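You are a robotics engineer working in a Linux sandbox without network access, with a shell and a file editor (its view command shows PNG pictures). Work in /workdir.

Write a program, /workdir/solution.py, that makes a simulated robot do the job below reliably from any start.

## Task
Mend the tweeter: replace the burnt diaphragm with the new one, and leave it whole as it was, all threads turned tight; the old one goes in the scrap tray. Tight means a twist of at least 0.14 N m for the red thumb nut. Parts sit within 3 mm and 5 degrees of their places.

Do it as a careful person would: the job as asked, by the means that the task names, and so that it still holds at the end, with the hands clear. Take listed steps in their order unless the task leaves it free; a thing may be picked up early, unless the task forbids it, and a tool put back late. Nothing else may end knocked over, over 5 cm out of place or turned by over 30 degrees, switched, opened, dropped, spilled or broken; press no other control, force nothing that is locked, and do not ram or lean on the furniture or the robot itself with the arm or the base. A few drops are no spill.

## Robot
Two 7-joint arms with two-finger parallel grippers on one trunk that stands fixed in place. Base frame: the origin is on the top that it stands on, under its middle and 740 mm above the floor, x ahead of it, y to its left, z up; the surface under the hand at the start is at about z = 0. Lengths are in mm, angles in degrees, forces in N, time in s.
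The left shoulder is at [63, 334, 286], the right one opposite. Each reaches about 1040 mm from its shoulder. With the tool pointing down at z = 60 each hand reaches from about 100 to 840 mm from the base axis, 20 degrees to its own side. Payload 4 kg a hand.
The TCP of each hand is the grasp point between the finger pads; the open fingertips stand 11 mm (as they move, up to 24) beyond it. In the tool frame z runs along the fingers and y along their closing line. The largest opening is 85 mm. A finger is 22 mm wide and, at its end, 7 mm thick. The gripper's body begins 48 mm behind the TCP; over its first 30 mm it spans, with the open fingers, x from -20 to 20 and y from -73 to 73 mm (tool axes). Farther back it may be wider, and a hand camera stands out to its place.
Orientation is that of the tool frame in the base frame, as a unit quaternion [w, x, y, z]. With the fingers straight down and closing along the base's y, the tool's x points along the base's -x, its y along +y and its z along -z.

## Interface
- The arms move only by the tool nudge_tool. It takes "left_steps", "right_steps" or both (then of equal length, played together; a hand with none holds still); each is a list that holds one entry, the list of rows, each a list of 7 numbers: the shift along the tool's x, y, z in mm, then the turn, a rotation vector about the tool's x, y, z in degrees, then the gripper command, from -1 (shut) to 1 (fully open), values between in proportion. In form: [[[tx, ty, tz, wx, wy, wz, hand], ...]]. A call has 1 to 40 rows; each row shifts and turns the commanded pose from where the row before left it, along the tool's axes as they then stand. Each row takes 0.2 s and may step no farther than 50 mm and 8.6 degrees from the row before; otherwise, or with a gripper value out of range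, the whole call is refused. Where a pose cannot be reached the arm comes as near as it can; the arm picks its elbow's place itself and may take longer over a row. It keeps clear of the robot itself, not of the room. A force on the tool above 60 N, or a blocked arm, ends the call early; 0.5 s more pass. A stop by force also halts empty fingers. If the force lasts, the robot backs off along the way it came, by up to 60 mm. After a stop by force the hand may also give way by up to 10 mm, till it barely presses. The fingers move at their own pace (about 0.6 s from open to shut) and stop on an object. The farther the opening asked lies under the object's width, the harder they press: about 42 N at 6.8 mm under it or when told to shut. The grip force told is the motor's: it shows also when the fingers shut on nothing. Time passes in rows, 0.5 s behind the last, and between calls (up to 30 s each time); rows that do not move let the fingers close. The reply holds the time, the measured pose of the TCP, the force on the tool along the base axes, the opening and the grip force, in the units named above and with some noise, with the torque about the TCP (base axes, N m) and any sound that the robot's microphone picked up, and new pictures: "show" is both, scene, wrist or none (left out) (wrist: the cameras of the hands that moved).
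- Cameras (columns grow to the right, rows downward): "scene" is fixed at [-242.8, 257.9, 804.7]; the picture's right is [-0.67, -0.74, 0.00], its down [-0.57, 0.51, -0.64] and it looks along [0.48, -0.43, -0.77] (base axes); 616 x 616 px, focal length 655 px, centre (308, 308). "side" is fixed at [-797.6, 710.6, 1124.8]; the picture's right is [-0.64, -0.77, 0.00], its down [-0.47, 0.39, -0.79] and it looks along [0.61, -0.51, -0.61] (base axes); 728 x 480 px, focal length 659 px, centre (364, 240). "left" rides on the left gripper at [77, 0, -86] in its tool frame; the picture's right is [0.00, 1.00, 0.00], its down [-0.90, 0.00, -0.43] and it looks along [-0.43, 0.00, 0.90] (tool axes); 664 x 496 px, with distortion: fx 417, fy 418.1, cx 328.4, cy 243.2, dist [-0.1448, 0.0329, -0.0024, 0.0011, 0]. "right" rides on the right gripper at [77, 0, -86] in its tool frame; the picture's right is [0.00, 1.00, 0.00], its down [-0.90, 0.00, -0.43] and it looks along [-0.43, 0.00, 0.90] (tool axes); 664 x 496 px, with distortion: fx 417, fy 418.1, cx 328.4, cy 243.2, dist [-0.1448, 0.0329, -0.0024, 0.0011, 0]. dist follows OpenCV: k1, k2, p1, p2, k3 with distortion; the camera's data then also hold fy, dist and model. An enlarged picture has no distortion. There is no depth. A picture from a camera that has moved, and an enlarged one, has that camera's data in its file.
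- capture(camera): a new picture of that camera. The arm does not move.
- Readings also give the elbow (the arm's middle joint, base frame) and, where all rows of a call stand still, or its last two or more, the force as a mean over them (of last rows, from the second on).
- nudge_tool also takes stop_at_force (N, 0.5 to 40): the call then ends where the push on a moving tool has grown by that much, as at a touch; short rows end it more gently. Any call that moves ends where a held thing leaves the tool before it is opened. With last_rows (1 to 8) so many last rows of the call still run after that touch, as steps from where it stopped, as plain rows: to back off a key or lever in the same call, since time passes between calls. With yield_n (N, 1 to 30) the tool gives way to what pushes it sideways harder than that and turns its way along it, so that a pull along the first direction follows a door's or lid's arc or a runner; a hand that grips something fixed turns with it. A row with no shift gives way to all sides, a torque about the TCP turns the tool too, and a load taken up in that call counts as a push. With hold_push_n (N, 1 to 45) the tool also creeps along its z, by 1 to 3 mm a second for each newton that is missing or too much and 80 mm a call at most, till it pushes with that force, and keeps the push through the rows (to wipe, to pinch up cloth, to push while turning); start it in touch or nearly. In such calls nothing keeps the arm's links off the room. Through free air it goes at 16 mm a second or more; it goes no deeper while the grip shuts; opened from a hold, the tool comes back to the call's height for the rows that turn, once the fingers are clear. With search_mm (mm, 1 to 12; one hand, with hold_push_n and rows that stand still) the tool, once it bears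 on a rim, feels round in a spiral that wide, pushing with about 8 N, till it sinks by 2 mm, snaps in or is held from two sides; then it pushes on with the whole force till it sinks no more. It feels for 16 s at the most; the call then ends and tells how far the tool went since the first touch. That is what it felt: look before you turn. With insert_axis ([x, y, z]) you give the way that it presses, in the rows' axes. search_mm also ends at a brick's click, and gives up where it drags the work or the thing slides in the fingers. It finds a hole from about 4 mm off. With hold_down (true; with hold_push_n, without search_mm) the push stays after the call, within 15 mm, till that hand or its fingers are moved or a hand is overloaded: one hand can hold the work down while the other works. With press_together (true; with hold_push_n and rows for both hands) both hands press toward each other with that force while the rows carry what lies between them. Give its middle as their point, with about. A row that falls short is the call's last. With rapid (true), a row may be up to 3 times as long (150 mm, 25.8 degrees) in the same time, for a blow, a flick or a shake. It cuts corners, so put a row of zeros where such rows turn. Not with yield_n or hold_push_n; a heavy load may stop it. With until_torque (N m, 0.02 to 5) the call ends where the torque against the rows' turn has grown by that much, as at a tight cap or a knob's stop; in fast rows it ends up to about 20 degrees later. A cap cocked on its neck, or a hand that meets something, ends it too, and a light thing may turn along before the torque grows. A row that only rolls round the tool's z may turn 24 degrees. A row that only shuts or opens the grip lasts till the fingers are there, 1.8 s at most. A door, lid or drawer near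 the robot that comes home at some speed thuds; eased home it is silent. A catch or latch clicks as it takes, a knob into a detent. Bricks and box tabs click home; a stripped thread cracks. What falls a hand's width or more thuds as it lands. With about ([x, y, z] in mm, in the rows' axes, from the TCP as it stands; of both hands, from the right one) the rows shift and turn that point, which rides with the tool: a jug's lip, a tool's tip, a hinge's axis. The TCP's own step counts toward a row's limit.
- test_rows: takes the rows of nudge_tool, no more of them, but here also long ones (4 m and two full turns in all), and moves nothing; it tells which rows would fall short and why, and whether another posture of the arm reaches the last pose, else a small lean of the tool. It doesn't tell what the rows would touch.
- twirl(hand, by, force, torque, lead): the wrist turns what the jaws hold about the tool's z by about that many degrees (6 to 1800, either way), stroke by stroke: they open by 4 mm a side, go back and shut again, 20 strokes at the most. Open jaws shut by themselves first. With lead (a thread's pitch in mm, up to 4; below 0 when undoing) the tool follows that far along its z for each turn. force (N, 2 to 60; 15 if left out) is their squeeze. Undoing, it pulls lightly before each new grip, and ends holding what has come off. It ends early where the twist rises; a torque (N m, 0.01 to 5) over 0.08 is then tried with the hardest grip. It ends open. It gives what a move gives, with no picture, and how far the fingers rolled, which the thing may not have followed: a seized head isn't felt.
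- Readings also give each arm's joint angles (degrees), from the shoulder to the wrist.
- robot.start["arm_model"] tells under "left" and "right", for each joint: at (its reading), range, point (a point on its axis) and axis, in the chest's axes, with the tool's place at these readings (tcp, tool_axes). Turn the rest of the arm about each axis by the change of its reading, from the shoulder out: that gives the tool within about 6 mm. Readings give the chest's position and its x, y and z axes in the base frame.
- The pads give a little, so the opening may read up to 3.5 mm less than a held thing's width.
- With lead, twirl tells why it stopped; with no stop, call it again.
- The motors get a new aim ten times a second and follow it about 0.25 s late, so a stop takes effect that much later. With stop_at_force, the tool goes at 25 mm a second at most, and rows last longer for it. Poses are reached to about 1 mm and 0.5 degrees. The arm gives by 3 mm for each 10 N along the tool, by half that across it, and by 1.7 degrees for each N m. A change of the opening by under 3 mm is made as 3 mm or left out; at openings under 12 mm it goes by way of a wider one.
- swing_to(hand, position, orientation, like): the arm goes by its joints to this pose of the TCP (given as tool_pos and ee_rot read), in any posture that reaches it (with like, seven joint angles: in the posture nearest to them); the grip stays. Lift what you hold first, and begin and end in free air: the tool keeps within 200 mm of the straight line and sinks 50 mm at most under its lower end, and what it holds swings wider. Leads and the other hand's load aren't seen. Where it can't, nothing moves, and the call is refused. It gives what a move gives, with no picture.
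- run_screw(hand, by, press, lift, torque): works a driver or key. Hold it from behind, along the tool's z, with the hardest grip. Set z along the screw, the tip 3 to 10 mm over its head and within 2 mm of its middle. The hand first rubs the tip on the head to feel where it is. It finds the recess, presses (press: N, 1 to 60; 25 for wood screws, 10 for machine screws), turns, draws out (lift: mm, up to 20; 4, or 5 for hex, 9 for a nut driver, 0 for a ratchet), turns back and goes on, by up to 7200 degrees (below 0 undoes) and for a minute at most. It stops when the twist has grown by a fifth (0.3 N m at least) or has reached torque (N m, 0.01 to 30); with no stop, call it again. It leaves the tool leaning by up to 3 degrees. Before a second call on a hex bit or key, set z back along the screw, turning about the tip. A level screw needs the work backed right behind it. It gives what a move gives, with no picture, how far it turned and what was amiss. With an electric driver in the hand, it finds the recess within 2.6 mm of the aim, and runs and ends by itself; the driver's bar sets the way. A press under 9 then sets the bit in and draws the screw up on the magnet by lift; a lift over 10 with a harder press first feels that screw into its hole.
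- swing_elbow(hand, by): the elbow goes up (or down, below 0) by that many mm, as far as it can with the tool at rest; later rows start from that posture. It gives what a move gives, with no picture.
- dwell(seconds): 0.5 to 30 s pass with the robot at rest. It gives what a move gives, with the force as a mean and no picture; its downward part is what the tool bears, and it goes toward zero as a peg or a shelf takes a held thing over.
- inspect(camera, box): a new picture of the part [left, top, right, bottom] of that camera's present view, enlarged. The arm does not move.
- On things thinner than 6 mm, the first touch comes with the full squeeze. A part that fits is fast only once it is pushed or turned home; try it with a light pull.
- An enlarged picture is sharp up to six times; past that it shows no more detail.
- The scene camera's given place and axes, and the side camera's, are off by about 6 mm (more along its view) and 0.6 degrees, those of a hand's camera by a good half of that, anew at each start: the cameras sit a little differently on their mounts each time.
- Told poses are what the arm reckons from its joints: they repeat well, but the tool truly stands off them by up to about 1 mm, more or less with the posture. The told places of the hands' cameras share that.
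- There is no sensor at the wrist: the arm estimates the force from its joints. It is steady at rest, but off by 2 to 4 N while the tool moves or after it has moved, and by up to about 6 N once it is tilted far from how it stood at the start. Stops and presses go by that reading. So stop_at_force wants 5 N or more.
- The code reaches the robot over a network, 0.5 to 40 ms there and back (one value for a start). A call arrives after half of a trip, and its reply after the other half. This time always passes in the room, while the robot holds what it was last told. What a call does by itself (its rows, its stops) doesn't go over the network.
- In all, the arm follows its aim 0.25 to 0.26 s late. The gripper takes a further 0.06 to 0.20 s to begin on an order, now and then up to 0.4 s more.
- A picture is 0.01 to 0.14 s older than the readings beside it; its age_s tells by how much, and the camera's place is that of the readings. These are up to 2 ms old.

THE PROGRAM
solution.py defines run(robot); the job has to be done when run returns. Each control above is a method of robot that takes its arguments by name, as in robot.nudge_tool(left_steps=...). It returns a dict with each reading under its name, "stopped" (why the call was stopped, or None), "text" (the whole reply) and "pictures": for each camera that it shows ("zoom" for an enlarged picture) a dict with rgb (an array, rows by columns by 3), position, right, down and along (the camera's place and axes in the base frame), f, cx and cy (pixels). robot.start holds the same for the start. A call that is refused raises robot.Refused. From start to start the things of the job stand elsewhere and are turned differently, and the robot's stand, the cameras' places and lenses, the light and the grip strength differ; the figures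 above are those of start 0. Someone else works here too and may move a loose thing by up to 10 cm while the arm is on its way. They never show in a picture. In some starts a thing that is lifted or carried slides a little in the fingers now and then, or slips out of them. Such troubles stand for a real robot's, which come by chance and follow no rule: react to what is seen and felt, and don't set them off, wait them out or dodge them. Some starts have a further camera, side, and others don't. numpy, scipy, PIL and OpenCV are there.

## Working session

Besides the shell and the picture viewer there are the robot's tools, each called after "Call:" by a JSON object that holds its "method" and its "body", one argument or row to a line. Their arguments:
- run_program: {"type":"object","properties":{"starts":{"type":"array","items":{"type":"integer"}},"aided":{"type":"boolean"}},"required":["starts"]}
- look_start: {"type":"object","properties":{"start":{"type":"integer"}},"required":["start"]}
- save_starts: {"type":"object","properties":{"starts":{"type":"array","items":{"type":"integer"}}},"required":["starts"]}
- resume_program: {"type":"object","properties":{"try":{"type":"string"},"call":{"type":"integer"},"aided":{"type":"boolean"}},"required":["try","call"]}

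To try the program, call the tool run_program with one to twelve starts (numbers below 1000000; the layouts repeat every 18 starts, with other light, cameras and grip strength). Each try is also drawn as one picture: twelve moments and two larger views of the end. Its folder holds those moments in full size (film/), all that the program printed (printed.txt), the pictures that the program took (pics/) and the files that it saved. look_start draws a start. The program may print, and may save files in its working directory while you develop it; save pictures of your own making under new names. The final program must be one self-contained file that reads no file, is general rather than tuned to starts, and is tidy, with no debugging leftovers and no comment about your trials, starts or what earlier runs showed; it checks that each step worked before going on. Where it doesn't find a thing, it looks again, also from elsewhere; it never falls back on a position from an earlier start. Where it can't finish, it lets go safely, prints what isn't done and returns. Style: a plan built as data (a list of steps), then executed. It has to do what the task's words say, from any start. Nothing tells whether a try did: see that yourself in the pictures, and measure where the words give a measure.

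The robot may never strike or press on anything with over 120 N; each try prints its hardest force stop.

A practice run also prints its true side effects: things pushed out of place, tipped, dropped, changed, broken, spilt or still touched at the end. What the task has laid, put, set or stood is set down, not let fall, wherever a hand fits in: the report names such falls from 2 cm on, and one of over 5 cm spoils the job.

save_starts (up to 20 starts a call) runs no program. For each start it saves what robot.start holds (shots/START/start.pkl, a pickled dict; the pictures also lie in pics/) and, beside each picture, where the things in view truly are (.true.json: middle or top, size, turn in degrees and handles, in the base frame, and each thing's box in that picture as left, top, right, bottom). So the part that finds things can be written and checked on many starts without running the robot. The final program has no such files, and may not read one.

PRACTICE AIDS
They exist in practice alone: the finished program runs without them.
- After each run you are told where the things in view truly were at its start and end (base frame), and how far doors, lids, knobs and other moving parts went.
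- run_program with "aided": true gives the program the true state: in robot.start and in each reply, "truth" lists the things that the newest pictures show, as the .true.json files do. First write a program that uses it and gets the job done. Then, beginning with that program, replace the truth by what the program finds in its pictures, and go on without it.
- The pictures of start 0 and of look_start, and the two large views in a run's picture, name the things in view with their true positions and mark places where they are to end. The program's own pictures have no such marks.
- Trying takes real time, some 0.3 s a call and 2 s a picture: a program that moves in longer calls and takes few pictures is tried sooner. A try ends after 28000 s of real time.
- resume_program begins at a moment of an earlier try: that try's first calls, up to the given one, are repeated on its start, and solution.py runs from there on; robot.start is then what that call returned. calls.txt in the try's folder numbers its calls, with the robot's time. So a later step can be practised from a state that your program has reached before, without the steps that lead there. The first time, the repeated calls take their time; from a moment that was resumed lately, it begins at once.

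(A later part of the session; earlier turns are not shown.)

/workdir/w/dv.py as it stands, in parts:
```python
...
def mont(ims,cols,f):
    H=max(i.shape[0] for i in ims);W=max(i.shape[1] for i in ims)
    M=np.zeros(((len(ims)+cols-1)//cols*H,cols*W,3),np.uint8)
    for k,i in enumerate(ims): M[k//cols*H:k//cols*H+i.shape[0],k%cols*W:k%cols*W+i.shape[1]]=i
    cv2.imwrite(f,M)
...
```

```bash
cd /workdir; cat src/e_arm.py src/z_dev.py; cat w/awk.py; cat w/drop5.py
```

```text
# ---------------------------------------------------------------- the arms

UPPER_ARM, FOREARM, WRIST = 420.8, 314.4, 309.5
WIDEST = 85.0
DOWN = np.diag([1.0, -1.0, -1.0])


def tool_axes(azimuth, lean=0.0, up=UP):
    """Fingers against up, the camera on the side of the azimuth; a lean above 0 raises the camera."""
    return turn(tilt_vector(up)) @ turn(UP * azimuth) @ DOWN @ turn((0, lean, 0))


def azimuth_of(tool):
    return yaw_of(tool @ pose(axes=DOWN))


def rolled(tool, angle):
    return tool @ pose(axes=turn(UP * angle))


def fingertip(opening):
    """How far the fingertips stand beyond the TCP."""
    return math.sqrt(57.5 ** 2 - (opening / 2 - 5.5) ** 2) - 33


def hand_points(opening):
    """Points on the outside of the hand, in the tool's frame."""
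    half, tip = opening / 2, fingertip(opening)
    finger = [(half, tip), (half + 7, tip), (half + 14, tip - 14), (half + 24, tip - 36), (half + 31, tip - 47),
              (min(half + 38, 73), -48)]
    points = [(x, side * y, z) for y, z in finger for x in (-11, 0, 11) for side in (-1, 1)]
    points += [(x, y, -48) for x in (-20, 20) for y in (-30, 0, 30)]
    points += [(x, y, z) for x in (55, 78, 100) for y in (-22, 0, 22) for z in (-70, -115)]
    points += [(85, y, z) for y in (-45, 0, 45) for z in (-150, -200)]
    points += [radius * heading(angle) + UP * z for angle in range(0, 360, 45)
               for radius, z in ((40, -80), (46, -130), (48, -190), (48, -250), (55, -310))]
    return np.array(points, float)


class Arm:
    """One arm with its hand and camera. Rows count from the commanded pose, so that is kept as aim."""

    def __init__(self, robot, side):
        self.robot, self.side = robot, side
        self.sign = 1 if side == "right" else -1
        joints = np.array(robot.start["arm_model"][side]["point"][:2]) + robot.start["chest position"]
        self.shoulder = np.array([*joints[0, :2], joints[1, 2]])
        self.held = self.grip = None
        self.note(robot.start)
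        self.aim, self.opening = self.pose, min(self.gap, WIDEST)
        self.lens = robot.start["pictures"].get(side) or robot.capture(camera=side)["pictures"][side]
        camera = View(self.lens)
        self.mount = inverse(self.pose) @ pose(camera.eye, camera.axes)
        self.fix, self.gains, self.calibrated = np.zeros(6), None, False

    def note(self, reply):
        w, x, y, z = reply[f"{self.side}_ee_rot"]
        self.pose = pose(reply[f"{self.side}_tool_pos"], Rotation.from_quat([x, y, z, w]).as_matrix())
        self.gap, self.load = reply[f"{self.side}_finger_gap"], -reply[f"{self.side}_wrist_force"][2]
        if self.held:
            self.held.pose = self.pose @ self.grip
        return reply

    def call(self, control, **arguments):
        try:
            return getattr(self.robot, control)(**arguments)
        except self.robot.Refused as refusal:
            raise Trouble(f"{control} was refused: {refusal}") from None

    def rows(self, goals, step=30.0, swing_step=None):
        rows, here = [], self.aim
        for goal in goals:
            way = goal[:3, 3] - here[:3, 3]
            swing = Rotation.from_matrix(here[:3, :3].T @ goal[:3, :3]).as_rotvec(degrees=True)
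            spin = swing_step or (23.9 if np.linalg.norm(way) + np.linalg.norm(swing[:2]) < 1e-5 else 8.0)
            count = math.ceil(max(np.linalg.norm(way) / step, np.linalg.norm(swing) / spin, 1))
            for k in range(count):
                shift = (here[:3, :3] @ turn(swing * k / count)).T @ way / count
                rows.append(np.round([*shift, *swing / count, 2 * self.opening / WIDEST - 1], 4).tolist())
            here = goal
        return rows

    def move(self, *goals, step=30.0, touch=None):
        """Go through the poses. With touch, stop at that force, and tell whether it came."""
        rows = self.rows(goals, step)
        options = {"stop_at_force": touch} if touch else {}
        for first in range(0, len(rows), 40):
            start = self.aim
            reply = self.note(self.call("nudge_tool", **{f"{self.side}_steps": [rows[first:first + 40]]}, **options))
            for row in rows[first:first + 40]:
                self.aim = self.aim @ pose(row[:3], turn(row[3:6]))
            stopped = reply["stopped"] or ""
            touched = "row's line" in stopped
            short = "out of reach" in reply["text"]
            if touched:
                way = unit(self.aim[:3, 3] - start[:3, 3])
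                self.aim = pose(start[:3, 3] + way * (way @ (self.pose[:3, 3] - start[:3, 3])), self.aim[:3, :3])
            elif stopped or short:
                self.aim = self.pose
            if self.held and self.gap < self.held.width - 4:
                part, self.held = self.held, None
                part.lost = True
                raise Trouble(f"the {part.name} slipped out of the fingers")
            if touched:
                return True
            if stopped or short:
                raise Trouble(f"the {self.side} arm did not get there: {stopped or 'out of reach'}")
        return False

    def reaches(self, *goals):
        """Whether the arm can go through the poses without meeting a limit or the robot itself."""
        goals = goals[::-1][::math.ceil(len(goals) / 38)][::-1]
        rows = self.rows(goals, step=1000, swing_step=180)
        return "fall short" not in self.call("test_rows", **{f"{self.side}_steps": [rows]})["text"]

    def steer(self, goal, **options):
        """Move by as much as the measured pose lies off the goal, which takes out the joints' friction."""
        return self.move(pose(self.aim[:3, 3] + goal[:3, 3] - self.pose[:3, 3], goal[:3, :3]), **options)

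    def rise(self, by, **options):
        return self.move(shifted(self.aim, UP * by), **options)

    def roll(self, angle, rise=0.0):
        """Turn about the tool's z, clockwise as seen from above, and rise half way."""
        middle = rolled(self.aim, angle / 2)
        lifted = [shifted(middle, UP * rise)] if rise else []
        self.move(middle, *lifted, shifted(rolled(middle, angle / 2), UP * rise))

    def free_roll(self, tool, direction):
        """How far the tool can roll that way from this pose without the arm meeting a limit or the robot."""
        return next((angle for angle in (160, 135, 110, 85, 60, 35)
                     if self.reaches(tool, rolled(tool, direction * angle))), 0)

    def set_jaws(self, opening):
        self.opening = float(np.clip(opening, 0, WIDEST))
        self.move(self.aim)

    def swing_to(self, tool):
        """Go by the joints, into the posture with the elbow up."""
        out = apply(tool, -UP * WRIST) - self.shoulder
        span = np.linalg.norm(out)
        elbow = 180 - math.degrees(math.acos((UPPER_ARM ** 2 + FOREARM ** 2 - span ** 2) / (2 * UPPER_ARM * FOREARM)))
        shoulder = math.degrees(math.acos(out[2] / span)
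                                - math.acos((UPPER_ARM ** 2 + span ** 2 - FOREARM ** 2) / (2 * UPPER_ARM * span)))
        like = [self.sign * bearing(out), shoulder, 0, elbow, 0, 180 - shoulder - elbow, self.sign * self.twist(tool)]
        x, y, z, w = Rotation.from_matrix(tool[:3, :3]).as_quat()
        reply = self.note(self.call("swing_to", hand=self.side, position=tool[:3, 3].tolist(),
                                    orientation=[float(q) for q in (w, x, y, z)], like=[float(q) for q in like]))
        self.aim = self.pose if reply["stopped"] else tool

    def twirl(self, **arguments):
        reply = self.note(self.call("twirl", hand=self.side, **arguments))
        self.aim, self.opening = self.pose, self.gap
        return reply

    def feel_in(self):
        """Press the held part lightly on the rim that it bears on, and feel round till it sinks."""
        steps = {f"{self.side}_steps": [self.rows([self.aim])]}
        self.note(self.call("nudge_tool", **steps, hold_push_n=8, search_mm=3))
        self.aim = self.pose

    def outward(self, point):
        """The azimuth from the shoulder to that point; with the camera there, the wrist is in mid range."""
        return bearing(point - self.shoulder)

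    def twist(self, tool):
        return wrap(azimuth_of(tool) - self.outward(tool[:3, 3]))

    def strain(self, tool):
        """By how much the pose lies outside the arm's easy reach."""
        out = apply(tool, -UP * WRIST) - self.shoulder
        span = np.linalg.norm(out)
        return max(0.0, 262 - span, span - 708, 200 - np.linalg.norm(out[:2]))

    def path(self, goal, bow):
        """Poses on the way to the goal, which bows forward by that much; the wrist keeps off its limits."""
        start = self.aim
        way = goal[:3, 3] - start[:3, 3]
        twists = self.twist(start), self.twist(goal)
        slants = tilt_vector(-start[:3, 2]), tilt_vector(-goal[:3, 2])
        swing = abs(twists[1] - twists[0]) + np.linalg.norm(slants[1] - slants[0])
        poses = []
        for done in np.linspace(0, 1, 1 + math.ceil(max((np.linalg.norm(way) + 3 * bow) / 22, swing / 6.5, 1))):
            point = start[:3, 3] + done * way + heading(0) * bow * math.sin(math.pi * done)
            azimuth = self.outward(point) + twists[0] + done * (twists[1] - twists[0])
            poses.append(pose(point, turn(slants[0] + done * (slants[1] - slants[0])) @ tool_axes(azimuth)))
        return poses

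    def held_lean(self):
        """The lean of the tool at which the held part stands upright."""
        return math.degrees(math.atan2(self.grip[0, 2], -self.grip[2, 2]))

    def level_axes(self, azimuth):
        """The tool's axes at which the held part stands upright."""
        return turn(-tilt_vector(tool_axes(azimuth) @ self.grip[:3, 2])) @ tool_axes(azimuth)

    def carrying(self, point, axes):
        """The tool's pose with these axes that has the held part's middle over the point, its lowest edge as high."""
        carried, shape = pose(axes=axes) @ self.grip, self.held.shape
        middle, lowest = apply(carried, UP * shape.height / 2), apply(carried, shape.rims)[:, 2].min()
        return pose(point - (*middle[:2], lowest), axes)

    def body(self):
        """Points on the hand and on what it holds, in the tool's frame."""
        points = hand_points(self.gap)
        return np.vstack([points, apply(self.grip, self.held.shape.rims[::12])]) if self.held else points

    def camera(self, tool):
        """The camera's view at that pose of the tool, for projecting."""
        right, down, along, position = (tool @ self.mount)[:3].T
        return View({**self.lens, "position": position, "right": right, "down": down, "along": along}, self.fix)

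    def look(self):
        picture = self.call("capture", camera=self.side)["pictures"][self.side]
        if self.gains is None:
            self.gains = white_balance(picture)
        return View(picture, self.fix, self.gains)

    def zoom(self, point, radius):
        camera = self.camera(self.pose)
        half = np.minimum(max(radius * camera.scale(point), 42) * np.array([4 / 3, 1]), camera.size / 2 - 2)
        middle = np.clip(camera.project(point), half, camera.size - half)
        corners = [int(k) for k in (*(middle - half), *(middle + half))]
        picture = self.call("inspect", camera=self.side, box=corners)["pictures"]["zoom"]
        return View(picture, self.fix, np.ones(3) if self.gains is None else self.gains)


# ================================================================ DEV ONLY
import time as _time, traceback as _tb, sys as _sys, builtins as _b
np.set_printoptions(precision=1, suppress=True, linewidth=220)
_LOG = open("log.txt", "w", buffering=1)
_S = {"t": 0.0, "truth": {}, "n": 0, "brief": [], "pic": 0}
def _log(*a): _b.print("%6.1f #%d" % (_S["t"], _S["n"]), *a, file=_LOG)
def print(*a):
    _log("**", *a); _S["brief"].append("%.0f " % _S["t"] + " ".join(map(str, a)))
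def _p(m): return "None" if m is None else "%s yaw %.1f tilt %.1f" % (m[:3, 3].round(2).tolist(), yaw_of(m), tilt(m))
def _true(*names):
    for k, v in _S["truth"].items():
        if any(n in k for n in names):
            for t in v: _log("      TRUE", k, t.get("centre", t.get("top")), t.get("yaw"), t.get("tilt"), t.get("foot_top_z"))
class _Spy:
    def __init__(s, robot): s.r = robot; s.start = robot.start; s.Refused = robot.Refused
    def __getattr__(s, name):
        def f(**k):
            _S["n"] += 1
            o = getattr(s.r, name)(**k)
            _S["t"] = o.get("time", _S["t"])
            d = {}
            for t in o.get("truth") or (): d.setdefault(t["name"], []).append(t)
            _S["truth"].update(d)
            h = k.get("hand") or ("left" if "left_steps" in k else "right" if "right_steps" in k else None)
            x = [l[:150] for l in o["text"].split("\n") if not l.startswith(("left_", "right_", "chest", "time", "stops so")) and "allow a turn" not in l and "row's line" not in l]
            if h and name != "test_rows":
                q = o[h + "_joint angles"]; rows = k.get(h + "_steps", [[]])[0]
                _log("   ", name[:5], h[0], len(rows), o[h + "_tool_pos"], "F", o[h + "_wrist_force"], "g", o[h + "_finger_gap"], o[h + "_grip_force"], "q", [round(a) for a in q], "TOUCH" if "row's line" in (o["stopped"] or "") else "", x or "")
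            elif name == "test_rows" and "short" in o["text"]: _log("    test", o["text"][:160])
            elif o.get("pictures"): _log("    pic", name, k)
            return o
        return f
def _wrap(owner, name, before=None, after=None):
    g = globals(); f = g[name] if owner is None else getattr(owner, name)
    def w(*a, **k):
        t = _time.process_time()
        if before: before(*a, **k)
        r = f(*a, **k)
        if after: after(r, *a, **k)
        return r
    if owner is None: g[name] = w
    else: setattr(owner, name, w)
_NAMES = {id(v): k for k, v in globals().items() if isinstance(v, Shape)}
_depth = [0]
def _ref(r, shape, *a, **k):
    if _depth[0] > 1: _depth[0] -= 1
    if _depth[0] != 1: _log("  refine", _NAMES.get(id(shape), "mate"), _p(r[0]), "match %.2f" % r[1])
_wrap(None, "refine", after=_ref)
def _fl0(*a, **k): _depth[0] = 1
def _fl1(r, shape, middle, *a): _depth[0] = 0; _log("  lying", _NAMES.get(id(shape)), "from", middle, _p(r[0]), "match %.2f" % r[1])
_wrap(None, "fit_lying", _fl0, _fl1)
_wrap(None, "calibrate", after=lambda r, s: _log("  calib", r[0].round(2).tolist(), _p(r[1]), "miss %.1f" % r[2]))
for _n in ("spot_tweeter", "spot_tray", "spot_magnet", "spot_part"):
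    _wrap(None, _n, after=lambda r, *a, _n=_n: _log("  " + _n, [("%.2f" % s, p[:3, 3].round().tolist(), round(yaw_of(p))) for s, p in r]))
_KEY = {"first nut": "nut", "second nut": "nut", "cover": "cover", "clamp ring": "ring", "burnt diaphragm": "burnt", "new diaphragm": "new"}
for _n in ("measure", "examine", "check_seated"):
    _wrap(Repair, _n, lambda s, part, *a, _n=_n, **k: _log(" >" + _n, part.name, _p(part.pose)), lambda r, s, part, *a, **k: _true(_KEY[part.name]))
for _n in ("reach_for", "find", "pick_upright"):
    _wrap(Repair, _n, lambda s, part, *a, _n=_n, **k: _log(" >" + _n, part.name))
_wrap(None, "fit_held", _fl0, lambda r, shape, *a: (_depth.__setitem__(0, 0), _log("  held", _NAMES.get(id(shape)), "match %.2f" % r[1])))
_wrap(Repair, "check_grip", lambda s: (0, _log(" >check_grip", _p(s.arm.grip @ pose(axes=DOWN)), "at", _p(s.arm.held.pose))), lambda r, s: (_depth.__setitem__(0, 0), _log("  grip", _p(s.arm.grip @ pose(axes=DOWN)), "lean %.1f" % s.arm.held_lean(), "at", _p(s.arm.held.pose)), _true(_KEY[s.arm.held.name])))
_wrap(Repair, "recover", lambda *a: _depth.__setitem__(0, 0))
_wrap(Repair, "line_up", after=lambda r, s, part, *a: (_log("  line_up", r[:3, 3].round(2).tolist(), "az %.1f" % azimuth_of(r)), _true("magnet", _KEY[part.name])))
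_wrap(Repair, "land", after=lambda r, s, *a: (print if abs(r) > 2.8 else _log)("    land %.2f" % r))
_wrap(Repair, "lower", after=lambda r, *a, **k: _log("  lower %.2f" % r))
_wrap(Repair, "pulls_free", after=lambda r, s: _log("  pull", r))
_wrap(Repair, "stroke_ends", after=lambda r, *a: _log("  ends", r))
_wrap(Repair, "set_aside", lambda s, *a: _log(" >set_aside", "held_lean %.0f" % s.arm.held_lean(), a))
_wrap(Repair, "approach", after=lambda g, s, *a, **k: _log("  approach", s.arm.side, g[:3, 3], "twist %.0f lean %.0f" % (s.arm.twist(g), tilt(g @ pose(axes=DOWN)))))
_wrap(Repair, "arm_to_take", after=lambda r, s, part: part.seated or _log("  arm_to_take", r.side, "usual", s.arm_to_visit(part.middle).side, [round(min(s.costs(a, s.grasps(a, part), part.opening, HOVER, [part]))) for a in s.arms]))
_wrap(Repair, "spots", after=lambda r, s, part, margin, arms, stretch=0: (print if stretch else _log)("    spots", part.name, "margin %.0f" % margin, len(r), r[:1].tolist()))
_wrap(Repair, "let_go", lambda s: _log("  let_go", s.arm.held.name, _p(s.arm.held.pose)))
def _map(s, name):
    h = np.maximum(s.bench.heights(), s.bench.robot)
    im = cv2.applyColorMap(np.uint8(np.clip(h, 0, 255)), cv2.COLORMAP_JET); im[(h == 0) & s.bench.bare] = (150, 180, 200); im[(h == 0) & ~s.bench.bare] = (120, 120, 120)
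    cv2.imwrite(name, im[::-1, ::-1])
_run = run
def run(robot):
    t0 = _time.time(); keep = []
    _wrap(Repair, "__init__", after=lambda r, s, *a: keep.append(s))
    _wrap(Repair, "set_aside", after=lambda r, s, *a: _map(s, "map.png"))
    try: _run(_Spy(robot))
    except Exception: print(_tb.format_exc()[-900:])
    _b.print("\n".join(l for l in _S["brief"] if not l.split()[1].endswith(".") or l is _S["brief"][-1])[-1500:])
    _b.print("sim %.0f wall %.0f cpu %.0f calls %d" % (_S["t"], _time.time() - t0, _time.process_time(), _S["n"]))


# ---- DEV: lay parts on their sides, tops toward the arm, to practise standing them up
def _topple(s, name):
    part = s.parts[name]
    if part.lost: s.find(part)
    if tilt(part.pose) > 45: return
    plain = Worker.grasps
    def forced(self, arm, p):
        out = []
        for twist in (-20, 0, 20):
            axes = tool_axes(arm.outward(p.middle) + twist, -30)
            pad = apply(p.pose, UP * p.grip_height) + UP * 11 * (math.cos(math.radians(30)) + 0.5)
            out.append((pose(pad - axes[:, 2] * (fingertip(p.width) - 11), axes), 0))
        return out
    Worker.grasps = forced
    try: s.pick(part)
    finally: Worker.grasps = plain
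    arm = s.arm
    points = [np.array([*spot, 0]) for spot in s.spots_for(part, True)[:300:10]]
    s.set_down([(arm.carrying(point, tool_axes(arm.outward(point) + twist, 60)), 0.3 * rank) for rank, point in enumerate(points) for twist in (-20, 0, 20)], 0)
    part.lost = True
    print("TOPPLED", name)
PLAN[:] = PLAN[:4] + [Step("topple", _topple, ("first nut",))] + PLAN[4:7] + [Step("topple", _topple, ("clamp ring",))] + PLAN[7:]
_wrap(Repair, "examine", after=lambda r, s, part, *a: r and print("    found", part.name[:5], part.middle.round().tolist(), "tilt %.0f" % tilt(part.pose), "to %.0f" % wrap(bearing(part.pose[:3, 2]) - s.main.outward(part.middle)), "seated" if part.seated else ""))


# ---- DEV: let parts fall on purpose, to practise the recovery
_DROP = {"rng": None, "done": set(), "step": None, "p": 0.13}
_wrap(None, "carry_out", lambda r, step: _DROP.update(step=step.title))
_move = Arm.move
def _dropping(s, *goals, **k):
    if _DROP["rng"] is None: _DROP["rng"] = np.random.default_rng(int(np.asarray(s.lens["rgb"], np.int64).sum()))
    rng = _DROP["rng"]
    if s.held and not k.get("touch") and _DROP["step"] not in _DROP["done"] and np.linalg.norm((goals[-1] - s.aim)[:3, 3]) > 9 and rng.random() < min(0.25, 0.03 + 0.0006 * np.linalg.norm((goals[-1] - s.aim)[:3, 3])):
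        _DROP["done"].add(_DROP["step"])
        rows = s.rows(goals, k.get("step", 30.0)); rows = rows[:min(36, rng.integers(1, len(rows) + 1))]
        shut, wide = rows[-1][6], min(1.0, 2 * (s.held.width + 10) / WIDEST - 1)
        rows[-1][6] = wide
        rows += [[0] * 6 + [wide]] * 2 + [[0] * 6 + [shut]]
        s.note(s.call("nudge_tool", **{f"{s.side}_steps": [rows]}))
        for row in rows: s.aim = s.aim @ pose(row[:3], turn(row[3:6]))
        part, s.held = s.held, None
        part.lost = True
        raise Trouble(f"DROPPED {part.name} at {part.middle.round().tolist()}")
    return _move(s, *goals, **k)
Arm.move = _dropping
_wrap(Repair, "examine", after=lambda r, s, part, *a: r and print("    found", part.name[:5], part.middle.round().tolist(), "tilt %.0f" % tilt(part.pose), "seated" if part.seated else ""))
```

```bash
cd /workdir; cat src/c_view.py src/d_find.py
```

```text
# ---------------------------------------------------------------- pictures

class View:
    """A picture with its camera; fix corrects the camera's told place and axes, gains its colours."""

    def __init__(self, picture, fix=np.zeros(6), gains=np.ones(3)):
        self.picture = picture
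        told = Rotation.from_matrix(np.array([picture[k] for k in ("right", "down", "along")], float).T).as_matrix()
        self.eye = np.asarray(picture["position"], float) + told @ fix[:3]
        self.axes = told @ turn(fix[3:])
        self.rgb = np.asarray(picture["rgb"], np.float32) / 255 * gains.astype(np.float32)
        self.size = np.array(self.rgb.shape[1::-1])
        self.cache = {}

    def project(self, points):
        picture = self.picture
        local = (np.asarray(points, float) - self.eye) @ self.axes
        depth = np.maximum(local[..., 2], 1e-3)
        x, y = np.clip(local[..., 0] / depth, -1.5, 1.5), np.clip(local[..., 1] / depth, -1.5, 1.5)
        if picture.get("dist") is not None:
            k1, k2, p1, p2, k3 = picture["dist"]
            r2 = x * x + y * y
            radial = 1 + r2 * (k1 + r2 * (k2 + r2 * k3))
            x, y = (x * radial + 2 * p1 * x * y + p2 * (r2 + 2 * x * x),
                    y * radial + 2 * p2 * x * y + p1 * (r2 + 2 * y * y))
        fy = picture.get("fy") or picture["f"]
        return np.stack([picture["cx"] + picture["f"] * x, picture["cy"] + fy * y], -1) - 0.5

    def inside(self, pixels, margin=0):
        return ((pixels >= margin) & (pixels <= self.size - 1 - margin)).all(-1)

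    def scale(self, point):
        """Pixels for each mm at that point."""
        return self.picture["f"] / max((point - self.eye) @ self.axes[:, 2], 1.0)

    def mask(self, colour):
        if " or " in colour:
            return np.maximum(*map(self.mask, colour.split(" or ")))
        if colour not in self.cache:
            hue, saturation, value = cv2.split(cv2.cvtColor(cv2.GaussianBlur(self.rgb, (0, 0), 0.7), cv2.COLOR_RGB2HSV))
            middle, spread, palest, fullest, darkest, brightest = COLOURS[colour]
            self.cache[colour] = ((abs(wrap(hue - middle)) <= spread) & (saturation >= palest) & (saturation <= fullest)
                                  & (value >= darkest) & (value <= brightest)).astype(np.float32)
        return self.cache[colour]

    def gradients(self):
        """The picture's slopes along its columns and rows, in Lab colours."""
        if "gradients" not in self.cache:
            lab = cv2.GaussianBlur(cv2.cvtColor(self.rgb.clip(0, 1), cv2.COLOR_RGB2Lab), (0, 0), 1.0)
            self.cache["gradients"] = [cv2.Scharr(lab, -1, *order, scale=1 / 32) for order in ((1, 0), (0, 1))]
        return self.cache["gradients"]

    def edge_strength(self, pixels, normals, colour):
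        """How strong an edge runs through each pixel, across its normal and next to the given colour."""
        if ("near", colour) not in self.cache:
            self.cache["near", colour] = cv2.GaussianBlur(cv2.dilate(self.mask(colour), np.ones((7, 7))), (0, 0), 1.0)
        by_column, by_row = (sample(slope, pixels) for slope in self.gradients())
        across = np.linalg.norm(by_column * normals[..., :1] + by_row * normals[..., 1:], axis=-1)
        along = np.linalg.norm(by_row * normals[..., :1] - by_column * normals[..., 1:], axis=-1)
        return np.maximum(across - along, 0) * sample(self.cache["near", colour], pixels)


# Hue and its spread, least and most saturation, least and most brightness, with the table's colour made WOOD.
WOOD = np.array([0.76, 0.655, 0.53])
COLOURS = {
    "any": (0, 180, 0, 1, 0, 99),
    "table": (32, 9, 0.21, 0.5, 0.42, 99),
    "red": (1, 13, 0.32, 1, 0.12, 99),
    "yellow": (46, 8, 0.45, 1, 0.25, 99),
    "blue": (216, 18, 0.28, 1, 0.1, 99),
    "copper": (21, 7, 0.62, 1, 0.25, 99),
    "slate": (200, 40, 0.03, 0.28, 0.3, 99),
    "grey": (0, 180, 0, 0.15, 0.25, 99),
    "dark": (0, 180, 0, 0.6, 0, 0.36),
}


def sample(image, pixels):
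    pixels = np.asarray(pixels, np.float32)
    return cv2.remap(image, pixels[..., 0], pixels[..., 1], cv2.INTER_LINEAR, borderValue=0)


# ---------------------------------------------------------------- fitting a shape to its edges

EDGE = 1.2
WIDE_REACHES = (2.5, 1.8, 1.2, 0.8, 0.5)


def shown_edges(shape, place, view, others):
    """The shape's edge points that the view shows past the other (shape, pose) pairs, with their normals."""
    points, tangents = shape.outline(apply(inverse(place), view.eye))
    world = apply(place, points)
    pixels = view.project(world)
    shown = view.inside(pixels, 3)
    for other, other_place in others:
        back = inverse(other_place)
        shown &= ~other.hides(apply(back, world), apply(back, view.eye))
    along = unit(view.project(apply(place, points + 0.1 * tangents)) - pixels)
    return points[shown], np.c_[-along[:, 1], along[:, 0]][shown]


def sweep(shape, place, views, shifts, yaws=(0,), others=()):
    """The pose, among the given shifts and turns about the part's axis, whose edges match the pictures best."""
    best, best_score = place, -1.0
    for yaw in sorted(yaws, key=abs):
        trial = place @ upright(0, 0, 0, yaw)
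        scores = np.zeros(len(shifts))
        for view in views:
            points, normals = shown_edges(shape, trial, view, others)
            if len(points) >= 10:
                pixels = view.project(apply(trial, points)[None] + shifts[:, None])
                strength = view.edge_strength(pixels, normals[None], shape.colour)
                scores += (strength / (strength + 2 * EDGE)).mean(1)
        if scores.max() > best_score + 1e-3:
            best, best_score = shifted(trial, shifts[scores.argmax()]), scores.max()
    return best


def grid(reach, step, u=(1, 0, 0), v=(0, 1, 0)):
    a, b = (k.reshape(-1, 1) for k in np.meshgrid(*[np.arange(-reach, reach + step / 2, step)] * 2))
    return (a * u + b * v)[np.hypot(a, b)[:, 0] <= reach + step / 2]


def layered(shifts, direction, depths):
    return np.vstack([shifts + depth * direction for depth in depths])


def refine(shape, place, views, slack, frame=np.eye(3), others=(), reaches=(1.6, 1.0, 0.6, 0.4)):
    """Pull the shape onto the nearest edges. slack tells how far it may shift along and turn about the frame's axes.

    Returns the pose and the share of its edges that were found where it puts them.
    """
    slack = np.maximum(slack, 1e-3)
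    middle = apply(place, UP * shape.height / 2)

    def moved(change):
        spin = turn(frame @ change[3:])
        return pose(middle + frame @ change[:3] + spin @ (place[:3, 3] - middle), spin @ place[:3, :3])

    change, found = np.zeros(6), []
    for reach in reaches:
        rows, misses, weights, found = [], [], [], []
        for view in views:
            points, normals = shown_edges(shape, moved(change), view, others)
            if len(points) < 10:
                continue
            scale = view.scale(middle)
            pixels = view.project(apply(moved(change), points))
            offsets = np.linspace(-1, 1, 25) * max(1.5 * reach * scale, 2.0)
            strength = view.edge_strength(pixels[:, None] + offsets[:, None] * normals[:, None], normals[:, None],
                                          shape.colour)
            before, here, after = strength[:, :-2], strength[:, 1:-1], strength[:, 2:]
            peaks = np.where((here >= before) & (here > after), here / (here + 2 * EDGE), 0)
            index = np.arange(len(points)), (peaks * np.exp(-(offsets[1:-1] / offsets[-1]) ** 2)).argmax(1)
            bend = np.minimum(before[index] - 2 * here[index] + after[index], -1e-6)
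            offset = offsets[1:-1][index[1]] + (offsets[1] - offsets[0]) * (before[index] - after[index]) / (2 * bend)
            clear = (peaks[index] > 0) & (here[index] > EDGE / 2)
            rows.append(np.array([((view.project(apply(moved(change + step), points)) - pixels) * normals).sum(1)
                                  for step in 0.1 * np.eye(6)]).T / (0.1 * scale))
            misses.append(np.where(clear, offset / scale, 0))
            weights.append(clear * peaks[index])
            found.append(clear & (abs(offset) < max(0.45 * scale, 1.0)))
        if not rows:
            return place, 0.0
        rows, misses, weights = np.vstack(rows), np.concatenate(misses), np.concatenate(weights)
        step = np.zeros(6)
        for _ in range(6):
            robust = weights / (1 + ((misses - rows @ step) / (0.5 * reach)) ** 2) ** 2
            step = np.linalg.solve(rows.T @ (rows * robust[:, None]) + np.diag(slack ** -2.0),
                                   rows.T @ (robust * misses) - change / slack ** 2)
        change = change + step
    return moved(change), float(np.concatenate(found).mean())


def blob_middle(shape, near, views, twins):
    """Where near that point the views agree on a patch of the shape's colour and size, away from its twins."""
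    points = layered(grid(24, 2) + (*near[:2], 0), UP, np.arange(4, 105, 2))
    scores = np.ones(len(points))
    for twin in twins:
        scores *= np.linalg.norm(points - twin, axis=1) > 1.5 * shape.radius
    for view in views:
        size = shape.layers[shape.layers[:, 0] == 0, 4].max() * view.scale(near) / 4
        small = cv2.resize(view.mask(shape.colour), None, fx=0.25, fy=0.25, interpolation=cv2.INTER_AREA)
        disc = cv2.getStructuringElement(cv2.MORPH_ELLIPSE, (2 * int(0.9 * size) + 1,) * 2)
        filled = cv2.morphologyEx(small, cv2.MORPH_CLOSE, disc, borderValue=0)
        patch = cv2.GaussianBlur(filled, (0, 0), 0.7 * size) - cv2.GaussianBlur(filled, (0, 0), 1.4 * size)
        scores *= np.maximum(sample(patch, (view.project(points)[:, None] - 1.5) / 4)[:, 0], 0)
    return points[scores.argmax()]


def shown_share(shape, place, views, others):
    """How many of the shape's edge points the views show, and what share of them the other things leave in sight."""
    shown, whole = (sum(len(shown_edges(shape, place, view, solids)[0]) for view in views) for solids in (others, ()))
    return shown, shown / max(whole, 1)


def has_room(shape, place, others):
    """Whether the shape can lie there without reaching into the table or into the other things."""
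    rims = apply(place, shape.rims)
    return rims[:, 2].min() > -3 and not any(
        other.contains(apply(inverse(other_place), rims), 3.3).mean() > 0.02 for other, other_place in others)


def fit_lying(shape, near, seat, views, others):
    """The pose of a part that rests near that point: in its seat, upright, leaning, on its side or upside down."""
    centre, body = UP * shape.height / 2, Shape(shape.colour, shape.columns[0])
    twins = [apply(place, centre) for other, place in others if other is shape]
    blob, flat = blob_middle(shape, near, views, twins), np.array([*near[:2], 4 + shape.height / 2])
    guesses = [(flat, 0, 1, 12), (flat, 180, 1, 12), (np.array([*near[:2], body.radius]), 90, 30, 8)]
    guesses += [(blob, slant, count, 6) for slant, count in (
        (0, 1), (15, 6), (32, 8), (60, 10), (90, 12), (148, 8), (165, 6), (180, 1))]
    if np.linalg.norm(near[:2] - seat[:2, 3]) < MAGNET.radius + 10:
        atop = np.array([*near[:2], PLATE + 10 + shape.height / 2])
        guesses.append((apply(seat, centre), 0, 1, 6))
        guesses += [(atop, slant, count, 15) for slant, count in ((0, 1), (10, 6), (20, 10), (180, 1))]
    step = max(1.5, body.radius / 20)
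    best, best_match, best_merit = seat, 0.0, -math.inf
    for middle, slant, count, reach in guesses:
        shifts = layered(grid(reach * step, step), UP, np.arange(-5, 6) * step)
        for direction in np.arange(count) * 360 / count:
            axes = turn(heading(direction) * slant)
            place = sweep(body, pose(middle - axes @ centre, axes), views, shifts, others=others)
            place, match = refine(body, place, views, (4, 4, 4, 12, 12, 0), axes, others, WIDE_REACHES)
            if not shape.round and match > 0.25:
                place = sweep(shape, place, views, np.zeros((1, 3)), range(-90, 90, 3), others)
                place, match = refine(shape, place, views, (4, 4, 4, 8, 8, 8), axes, others, WIDE_REACHES)
            shown, in_sight = shown_share(shape, place, views, others)
            merit = shown * (match - 0.3 - 0.003 * min(tilt(place), 15))
            if merit > best_merit and in_sight > 0.35 and has_room(shape, place, others) and all(
                    np.linalg.norm(apply(place, centre) - twin) > shape.height for twin in twins):
                best, best_match, best_merit = place, match, merit
    return best, best_match


def fit_held(shape, place, view, frame):
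    """The pose of a part between the fingers of a tool with these axes; it may have slid along them or swung."""
    spin, yaws = (0, (0,)) if shape.round else (3, range(-9, 10, 3))
    along, across, centre = frame[:, 0], frame[:, 1], UP * shape.height / 2
    slid = sweep(shape, place, [view], layered(np.arange(-9, 9.1, 0.5)[:, None] * along, across, (-1, 0, 1)), yaws)
    fits = [(*refine(shape, start, [view], (3, 1, 0.1, 0.1, 0.1, spin), frame), doubt)
            for start, doubt in ((place, 0.0), (slid, 0.02))]
    shifts = layered(grid(9, 0.9, along, frame[:, 2]), across, (-1.2, 0, 1.2))
    for pitch in range(-24, 25, 8):
        axes = turn(across * pitch) @ place[:3, :3]
        start = sweep(shape, pose(apply(place, centre) - axes @ centre, axes), [view], shifts, yaws)
        fits.append((*refine(shape, start, [view], (4, 2, 4, 5, 6, spin), frame, reaches=WIDE_REACHES), 0.08))
    return max(fits, key=lambda fit: fit[1] - fit[2])[:2]


def calibrate(sightings):
    """The fix of a hand camera that makes its sightings (view, pose) of the nut pair agree, and the tweeter's pose."""
    nuts = np.array([(side * STUD_RADIUS, 0, NUT_SEAT + NUT.height) for side in (1, -1)])
    seen = [(apply(place, nuts) - view.eye) @ view.axes for view, place in sightings]
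    told = [View(view.picture) for view, _ in sightings]

    def misses(guess):
        fix, world = guess[:6], apply(upright(guess[6], guess[7], 0, guess[8]), nuts)
        errors = [(((world - view.eye) @ view.axes - fix[:3]) @ turn(fix[3:]) - local) / (0.3, 0.3, 0.7)
                  for view, local in zip(told, seen)]
        return np.concatenate([np.ravel(errors), fix / (3, 3, 5, 0.35, 0.35, 0.35)])

    last = sightings[-1][1]
    result = least_squares(misses, [0] * 6 + [*last[:2, 3], yaw_of(last)])
    return result.x[:6], upright(*result.x[6:8], 0, result.x[8]), float(abs(result.fun[:-6]).max())


# ---------------------------------------------------------------- spotting things by their colours

CELL = 3.0
CELLS = np.stack(np.meshgrid(np.arange(-120, 1000, CELL), np.arange(-800, 800, CELL), indexing="ij"), -1)
TRAY_SIZE = np.array([150.0, 120.0, 30.0])


def cell_of(point):
    index = np.rint((np.asarray(point)[..., :2] - CELLS[0, 0]) / CELL).astype(int)
    index = index.clip(0, np.array(CELLS.shape[:2]) - 1)
    return index[..., 0], index[..., 1]


def within(point, radius):
    return np.linalg.norm(CELLS - point[:2], axis=-1) <= radius


def from_above(view, colour, z):
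    """Where the view shows that colour, mapped onto the level z."""
    if ("level", z) not in view.cache:
        view.cache["level", z] = view.project(np.dstack([CELLS, np.full(CELLS.shape[:2], z)])).astype(np.float32)
    return sample(view.mask(colour), view.cache["level", z])


def white_balance(picture):
    """The gains that give the table top, the commonest warm colour ahead of the robot, the colour WOOD."""
    view = View(picture)
    ahead = CELLS[(abs(CELLS[..., 0] - 350) < 300) & (abs(CELLS[..., 1]) < 400)]
    pixels = view.project(np.c_[ahead, np.zeros(len(ahead))])
    columns, rows = np.rint(pixels[view.inside(pixels)]).astype(int).T
    colours = view.rgb[rows, columns]
    red, green, blue = colours.T
    warm = colours[(red > 0.3) & (green < red) & (blue < green) & (blue < 0.82 * red) & (green > 0.66 * red)]
    if len(warm) < 300:
        return np.ones(3)
    return WOOD / np.median(warm[warm[:, 0] >= np.percentile(warm[:, 0], 30)], axis=0)


def share(image, kernel):
    kernel = np.asarray(kernel, np.float32)
    return cv2.filter2D(image, -1, kernel / kernel.sum(), borderType=cv2.BORDER_CONSTANT)


def offsets_to(reach):
    steps = np.arange(-math.ceil(reach / CELL), math.ceil(reach / CELL) + 1) * CELL
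    return np.stack(np.meshgrid(steps, steps, indexing="ij"), -1)


def band(inner, outer, middle=(0, 0)):
    radii = np.linalg.norm(offsets_to(outer + np.linalg.norm(middle)) - middle, axis=-1)
    return (radii >= inner) & (radii <= outer)


def box(size, yaw):
    local = offsets_to(np.hypot(*size[:2]) / 2 + 25) @ turn(UP * yaw)[:2, :2]
    return (abs(local) - size[:2] / 2).max(-1)


def best_places(scores, z, yaws=(0,), count=5, least=0.0):
    """The (score, pose) pairs at the highest peaks of a stack of maps, one map for each yaw."""
    scores = np.reshape(scores, (len(yaws), *CELLS.shape[:2]))
    top, found = scores.max(0), []
    while len(found) < count and top.max() > least:
        index = np.unravel_index(top.argmax(), top.shape)
        found.append((float(top[index]), upright(*CELLS[index], z, yaws[scores[:, index[0], index[1]].argmax()])))
        top[within(CELLS[index], 20)] = 0
    return found


def surroundings(view, radius, known=False):
    """How much of what lies round each place is table, board or known ground rather than, say, printed paper."""
    ground = np.maximum(from_above(view, "table", 0), from_above(view, "slate", 0))
    return share(np.maximum(ground, np.float32(known)), band(radius + 10, radius + 45))


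def spot_tweeter(view):
    red = share(from_above(view, "red", 88), band(0, 7))
    body = share(from_above(view, "grey", 78), band(0, 33)) * surroundings(view, 61)
    yaws = np.arange(0, 180, 6)
    scores = []
    for yaw in yaws:
        dx, dy = np.rint(heading(yaw)[:2] * STUD_RADIUS / CELL).astype(int)
        scores.append(body * np.minimum(np.roll(red, (dx, dy), (0, 1)), np.roll(red, (-dx, -dy), (0, 1))))
    return best_places(scores, 0, yaws, least=0.1)


def spot_tray(view):
    evidence = from_above(view, "red", 28) - from_above(view, "table", 28)
    yaws = np.arange(0, 180, 4)
    edges = [box(TRAY_SIZE, yaw) for yaw in yaws]
    scores = [share(evidence, edge <= 0) - 0.5 * share(evidence, (edge > 0) & (edge < 20)) for edge in edges]
    return best_places(scores, 0, yaws, count=1, least=0.55)


def spot_magnet(view):
    table = from_above(view, "table", 50)
    scores = (1 - share(table, band(0, 55))) * share(np.maximum(table, from_above(view, "slate", 50)), band(66, 85))
    return best_places(scores * (1 - share(from_above(view, "red", 50), band(0, 55))), 0, least=0.35)


def spot_part(view, shape, z, ground):
    """Where a part of that shape may lie, either way up, with its underside at z."""
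    outer = shape.layers[shape.layers[:, 0] == 0, 4].max()
    inner = {RING: 21, NEW_DIAPHRAGM: 20}.get(shape, 0)
    colour = from_above(view, shape.colour, z + min(0.85 * shape.height, 22))
    scores = share(cv2.dilate(colour, np.ones((2, 2))), band(inner, outer)) - share(colour, band(outer + 8, outer + 17))
    return best_places(scores * np.interp(surroundings(view, outer, ground), (0.35, 0.7), (0, 1)), z, least=0.25)
```

```bash
cd /workdir; ls runs/028_start252 runs/028_start252/pics | head -100; cat runs/028_start252/printed.txt; tail -60 runs/028_start252/calls.txt | cut -c1-220
```

```text
runs/028_start252:
calls.txt
film
film.png
pics
printed.txt
solution.py

runs/028_start252/pics:
000_left.json
000_left.png
000_right.json
000_right.png
000_scene.json
000_scene.png
000_side.json
000_side.png
001_scene.json
001_scene.png
002_side.json
002_side.png
011_left.json
011_left.png
015_left.json
015_left.png
016_zoom.json
016_zoom.png
017_left.json
017_left.png
020_zoom.json
020_zoom.png
021_left.json
021_left.png
025_zoom.json
025_zoom.png
026_left.json
026_left.png
030_zoom.json
030_zoom.png
031_left.json
031_left.png
032_scene.json
032_scene.png
033_side.json
033_side.png
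037_left.json
037_left.png
038_scene.json
038_scene.png
039_side.json
039_side.png
043_left.json
043_left.png
054_right.json
054_right.png
055_zoom.json
055_zoom.png
056_right.json
056_right.png
060_zoom.json
060_zoom.png
061_right.json
061_right.png
065_zoom.json
065_zoom.png
066_right.json
066_right.png
070_zoom.json
070_zoom.png
071_right.json
071_right.png
074_zoom.json
074_zoom.png
078_zoom.json
078_zoom.png
082_zoom.json
082_zoom.png
095_zoom.json
095_zoom.png
106_zoom.json
106_zoom.png
161_zoom.json
161_zoom.png
164_zoom.json
164_zoom.png
216_zoom.json
216_zoom.png
219_zoom.json
219_zoom.png
231_zoom.json
231_zoom.png
234_zoom.json
234_zoom.png
246_zoom.json
246_zoom.png
249_zoom.json
249_zoom.png
256_left.json
256_left.png
264_zoom.json
1. find the tweeter
2. find the scrap tray
3. have the new diaphragm within reach
4. take off the first nut
5. take off the second nut
6. take off the cover
7. take off the clamp ring
8. put the burnt diaphragm in the scrap tray
9. seat the new diaphragm
10. put the clamp ring back
11. put the cover back
  the cover slipped out of the fingers
  the cover lies with its knob out of reach
  the cover lies with its knob out of reach
  the cover lies with its knob out of reach
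  the cover lies with its knob out of reach
  the cover lies with its knob out of reach
Not done: put the cover back; screw the first nut tight; screw the second nut tight; see that the burnt diaphragm is still in the tray; draw the hand back.
288 513.3 s test_rows
289 513.7 s test_rows
290 516.1 s nudge_tool
291 516.8 s nudge_tool
292 517.5 s nudge_tool
293 518.4 s test_rows
294 520.5 s nudge_tool
295 520.5 s inspect
296 521.0 s test_rows
297 524.8 s nudge_tool
298 524.8 s inspect
299 554.9 s test_rows
300 559.4 s nudge_tool
301 559.4 s capture
302 560.5 s test_rows
303 564.6 s nudge_tool
304 564.7 s inspect
305 565.2 s test_rows
306 569.0 s nudge_tool
307 569.0 s inspect
308 591.9 s test_rows
309 595.7 s nudge_tool
310 595.7 s inspect
311 596.4 s test_rows
312 600.1 s nudge_tool
313 600.1 s inspect
314 601.4 s nudge_tool
315 602.1 s nudge_tool
316 602.9 s test_rows
317 606.6 s nudge_tool
318 606.7 s inspect
319 607.3 s test_rows
320 611.1 s nudge_tool
321 611.1 s inspect
322 612.4 s nudge_tool
323 613.1 s nudge_tool
324 613.9 s test_rows
325 617.7 s nudge_tool
326 617.7 s inspect
327 618.3 s test_rows
328 622.1 s nudge_tool
329 622.1 s inspect
330 623.3 s nudge_tool
331 624.1 s nudge_tool
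332 624.8 s test_rows
333 628.5 s nudge_tool
334 628.6 s inspect
335 629.1 s test_rows
336 632.9 s nudge_tool
337 632.9 s inspect
338 634.1 s nudge_tool
339 634.9 s nudge_tool
340 635.6 s test_rows
341 639.3 s nudge_tool
342 639.4 s inspect
343 639.9 s test_rows
344 643.6 s nudge_tool
345 643.6 s inspect
346 644.8 s nudge_tool
347 645.6 s nudge_tool
```

```bash
cd /workdir; ls runs/028_start252/pics | tail -50 | grep png; cat w/dv.py; sed -n 270,292p runs/028_start252/calls.txt
```

```text
275_zoom.png
276_zoom.png
288_zoom.png
291_zoom.png
294_zoom.png
302_zoom.png
303_zoom.png
315_zoom.png
318_zoom.png
321_zoom.png
334_zoom.png
337_zoom.png
341_left.png
344_zoom.png
347_zoom.png
351_zoom.png
354_zoom.png
359_zoom.png
362_zoom.png
367_zoom.png
370_zoom.png
376_zoom.png
379_zoom.png
384_zoom.png
387_zoom.png
import sys,json,glob,os,pickle
import numpy as np,cv2
np.set_printoptions(precision=2,suppress=True,linewidth=200)
src=''.join(open(f).read() for f in sorted(glob.glob('/workdir/src/[a-y]_*.py')))
open('/workdir/w/main.py','w').write(src)
sys.path.insert(0,'/workdir/w')
from main import *
def pic(f):
    if not f.endswith('.png'): f+='.png'
    d=json.load(open(f[:-4]+'.json')); d['rgb']=cv2.imread(f)[...,::-1].copy(); return d
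def draw(view,items,s=2,im=None):
    if im is None: im=cv2.resize(np.ascontiguousarray(view.picture['rgb'][...,::-1]),None,fx=s,fy=s,interpolation=cv2.INTER_CUBIC)
    for shape,place,*o in items:
        p,n=shown_edges(shape,place,view,o[0] if o else ())
        for u in view.project(apply(place,p)):
            cv2.circle(im,tuple(int(round(x)) for x in ((u+0.5)*s-0.5)*16),16,(0,255,0),-1,cv2.LINE_AA,4)
    return im
def crop(im,view,P,r,s=2,out=600):
    u=(view.project(P)+.5)*s; h=r*view.scale(P)*s
    M=np.array([[out/2/h,0,out/2-u[0]*out/2/h],[0,out/2/h,out/2-u[1]*out/2/h]])
    return cv2.warpAffine(im,M,(out,out),flags=cv2.INTER_CUBIC)
def mont(ims,cols,f):
    H=max(i.shape[0] for i in ims);W=max(i.shape[1] for i in ims)
    M=np.zeros(((len(ims)+cols-1)//cols*H,cols*W,3),np.uint8)
    for k,i in enumerate(ims): M[k//cols*H:k//cols*H+i.shape[0],k%cols*W:k%cols*W+i.shape[1]]=i
    cv2.imwrite(f,M)
def picmap(d):
    fs=sorted(f[:-5] for f in glob.glob(d+'/pics/*.json') if not f.endswith('.true.json') and '/000_' not in f)
    fs.sort(key=lambda f:int(f.split('/')[-1].split('_')[0]))
    ks=[int(l.split()[1][1:]) for l in open(d+'/log.txt') if '    pic' in l]
    return dict(zip(ks,fs))
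270 490.4 s nudge_tool
271 491.1 s nudge_tool
272 492.9 s nudge_tool
273 493.8 s nudge_tool
274 495.0 s nudge_tool
275 495.7 s test_rows
276 497.4 s nudge_tool
277 497.4 s inspect
278 498.0 s test_rows
279 501.7 s nudge_tool
280 501.7 s inspect
281 502.9 s test_rows
282 506.6 s nudge_tool
283 506.6 s inspect
284 509.2 s nudge_tool
285 510.4 s nudge_tool
286 512.0 s nudge_tool
287 512.9 s nudge_tool
288 513.3 s test_rows
289 513.7 s test_rows
290 516.1 s nudge_tool
291 516.8 s nudge_tool
292 517.5 s nudge_tool
```

```bash
cd /workdir; cat > w/t252.py <<'E'
from dv import *
d='/workdir/runs/028_start252/pics/'
ims=[cv2.imread(d+n+'.png') for n in ('318_zoom','321_zoom','334_zoom','341_left','344_zoom','347_zoom','351_zoom','354_zoom','387_zoom')]
mont([cv2.resize(i,(560,420)) for i in ims],3,'/workdir/w/m.png')
E
cd w; python3 t252.py
```

```text
(no output)
```

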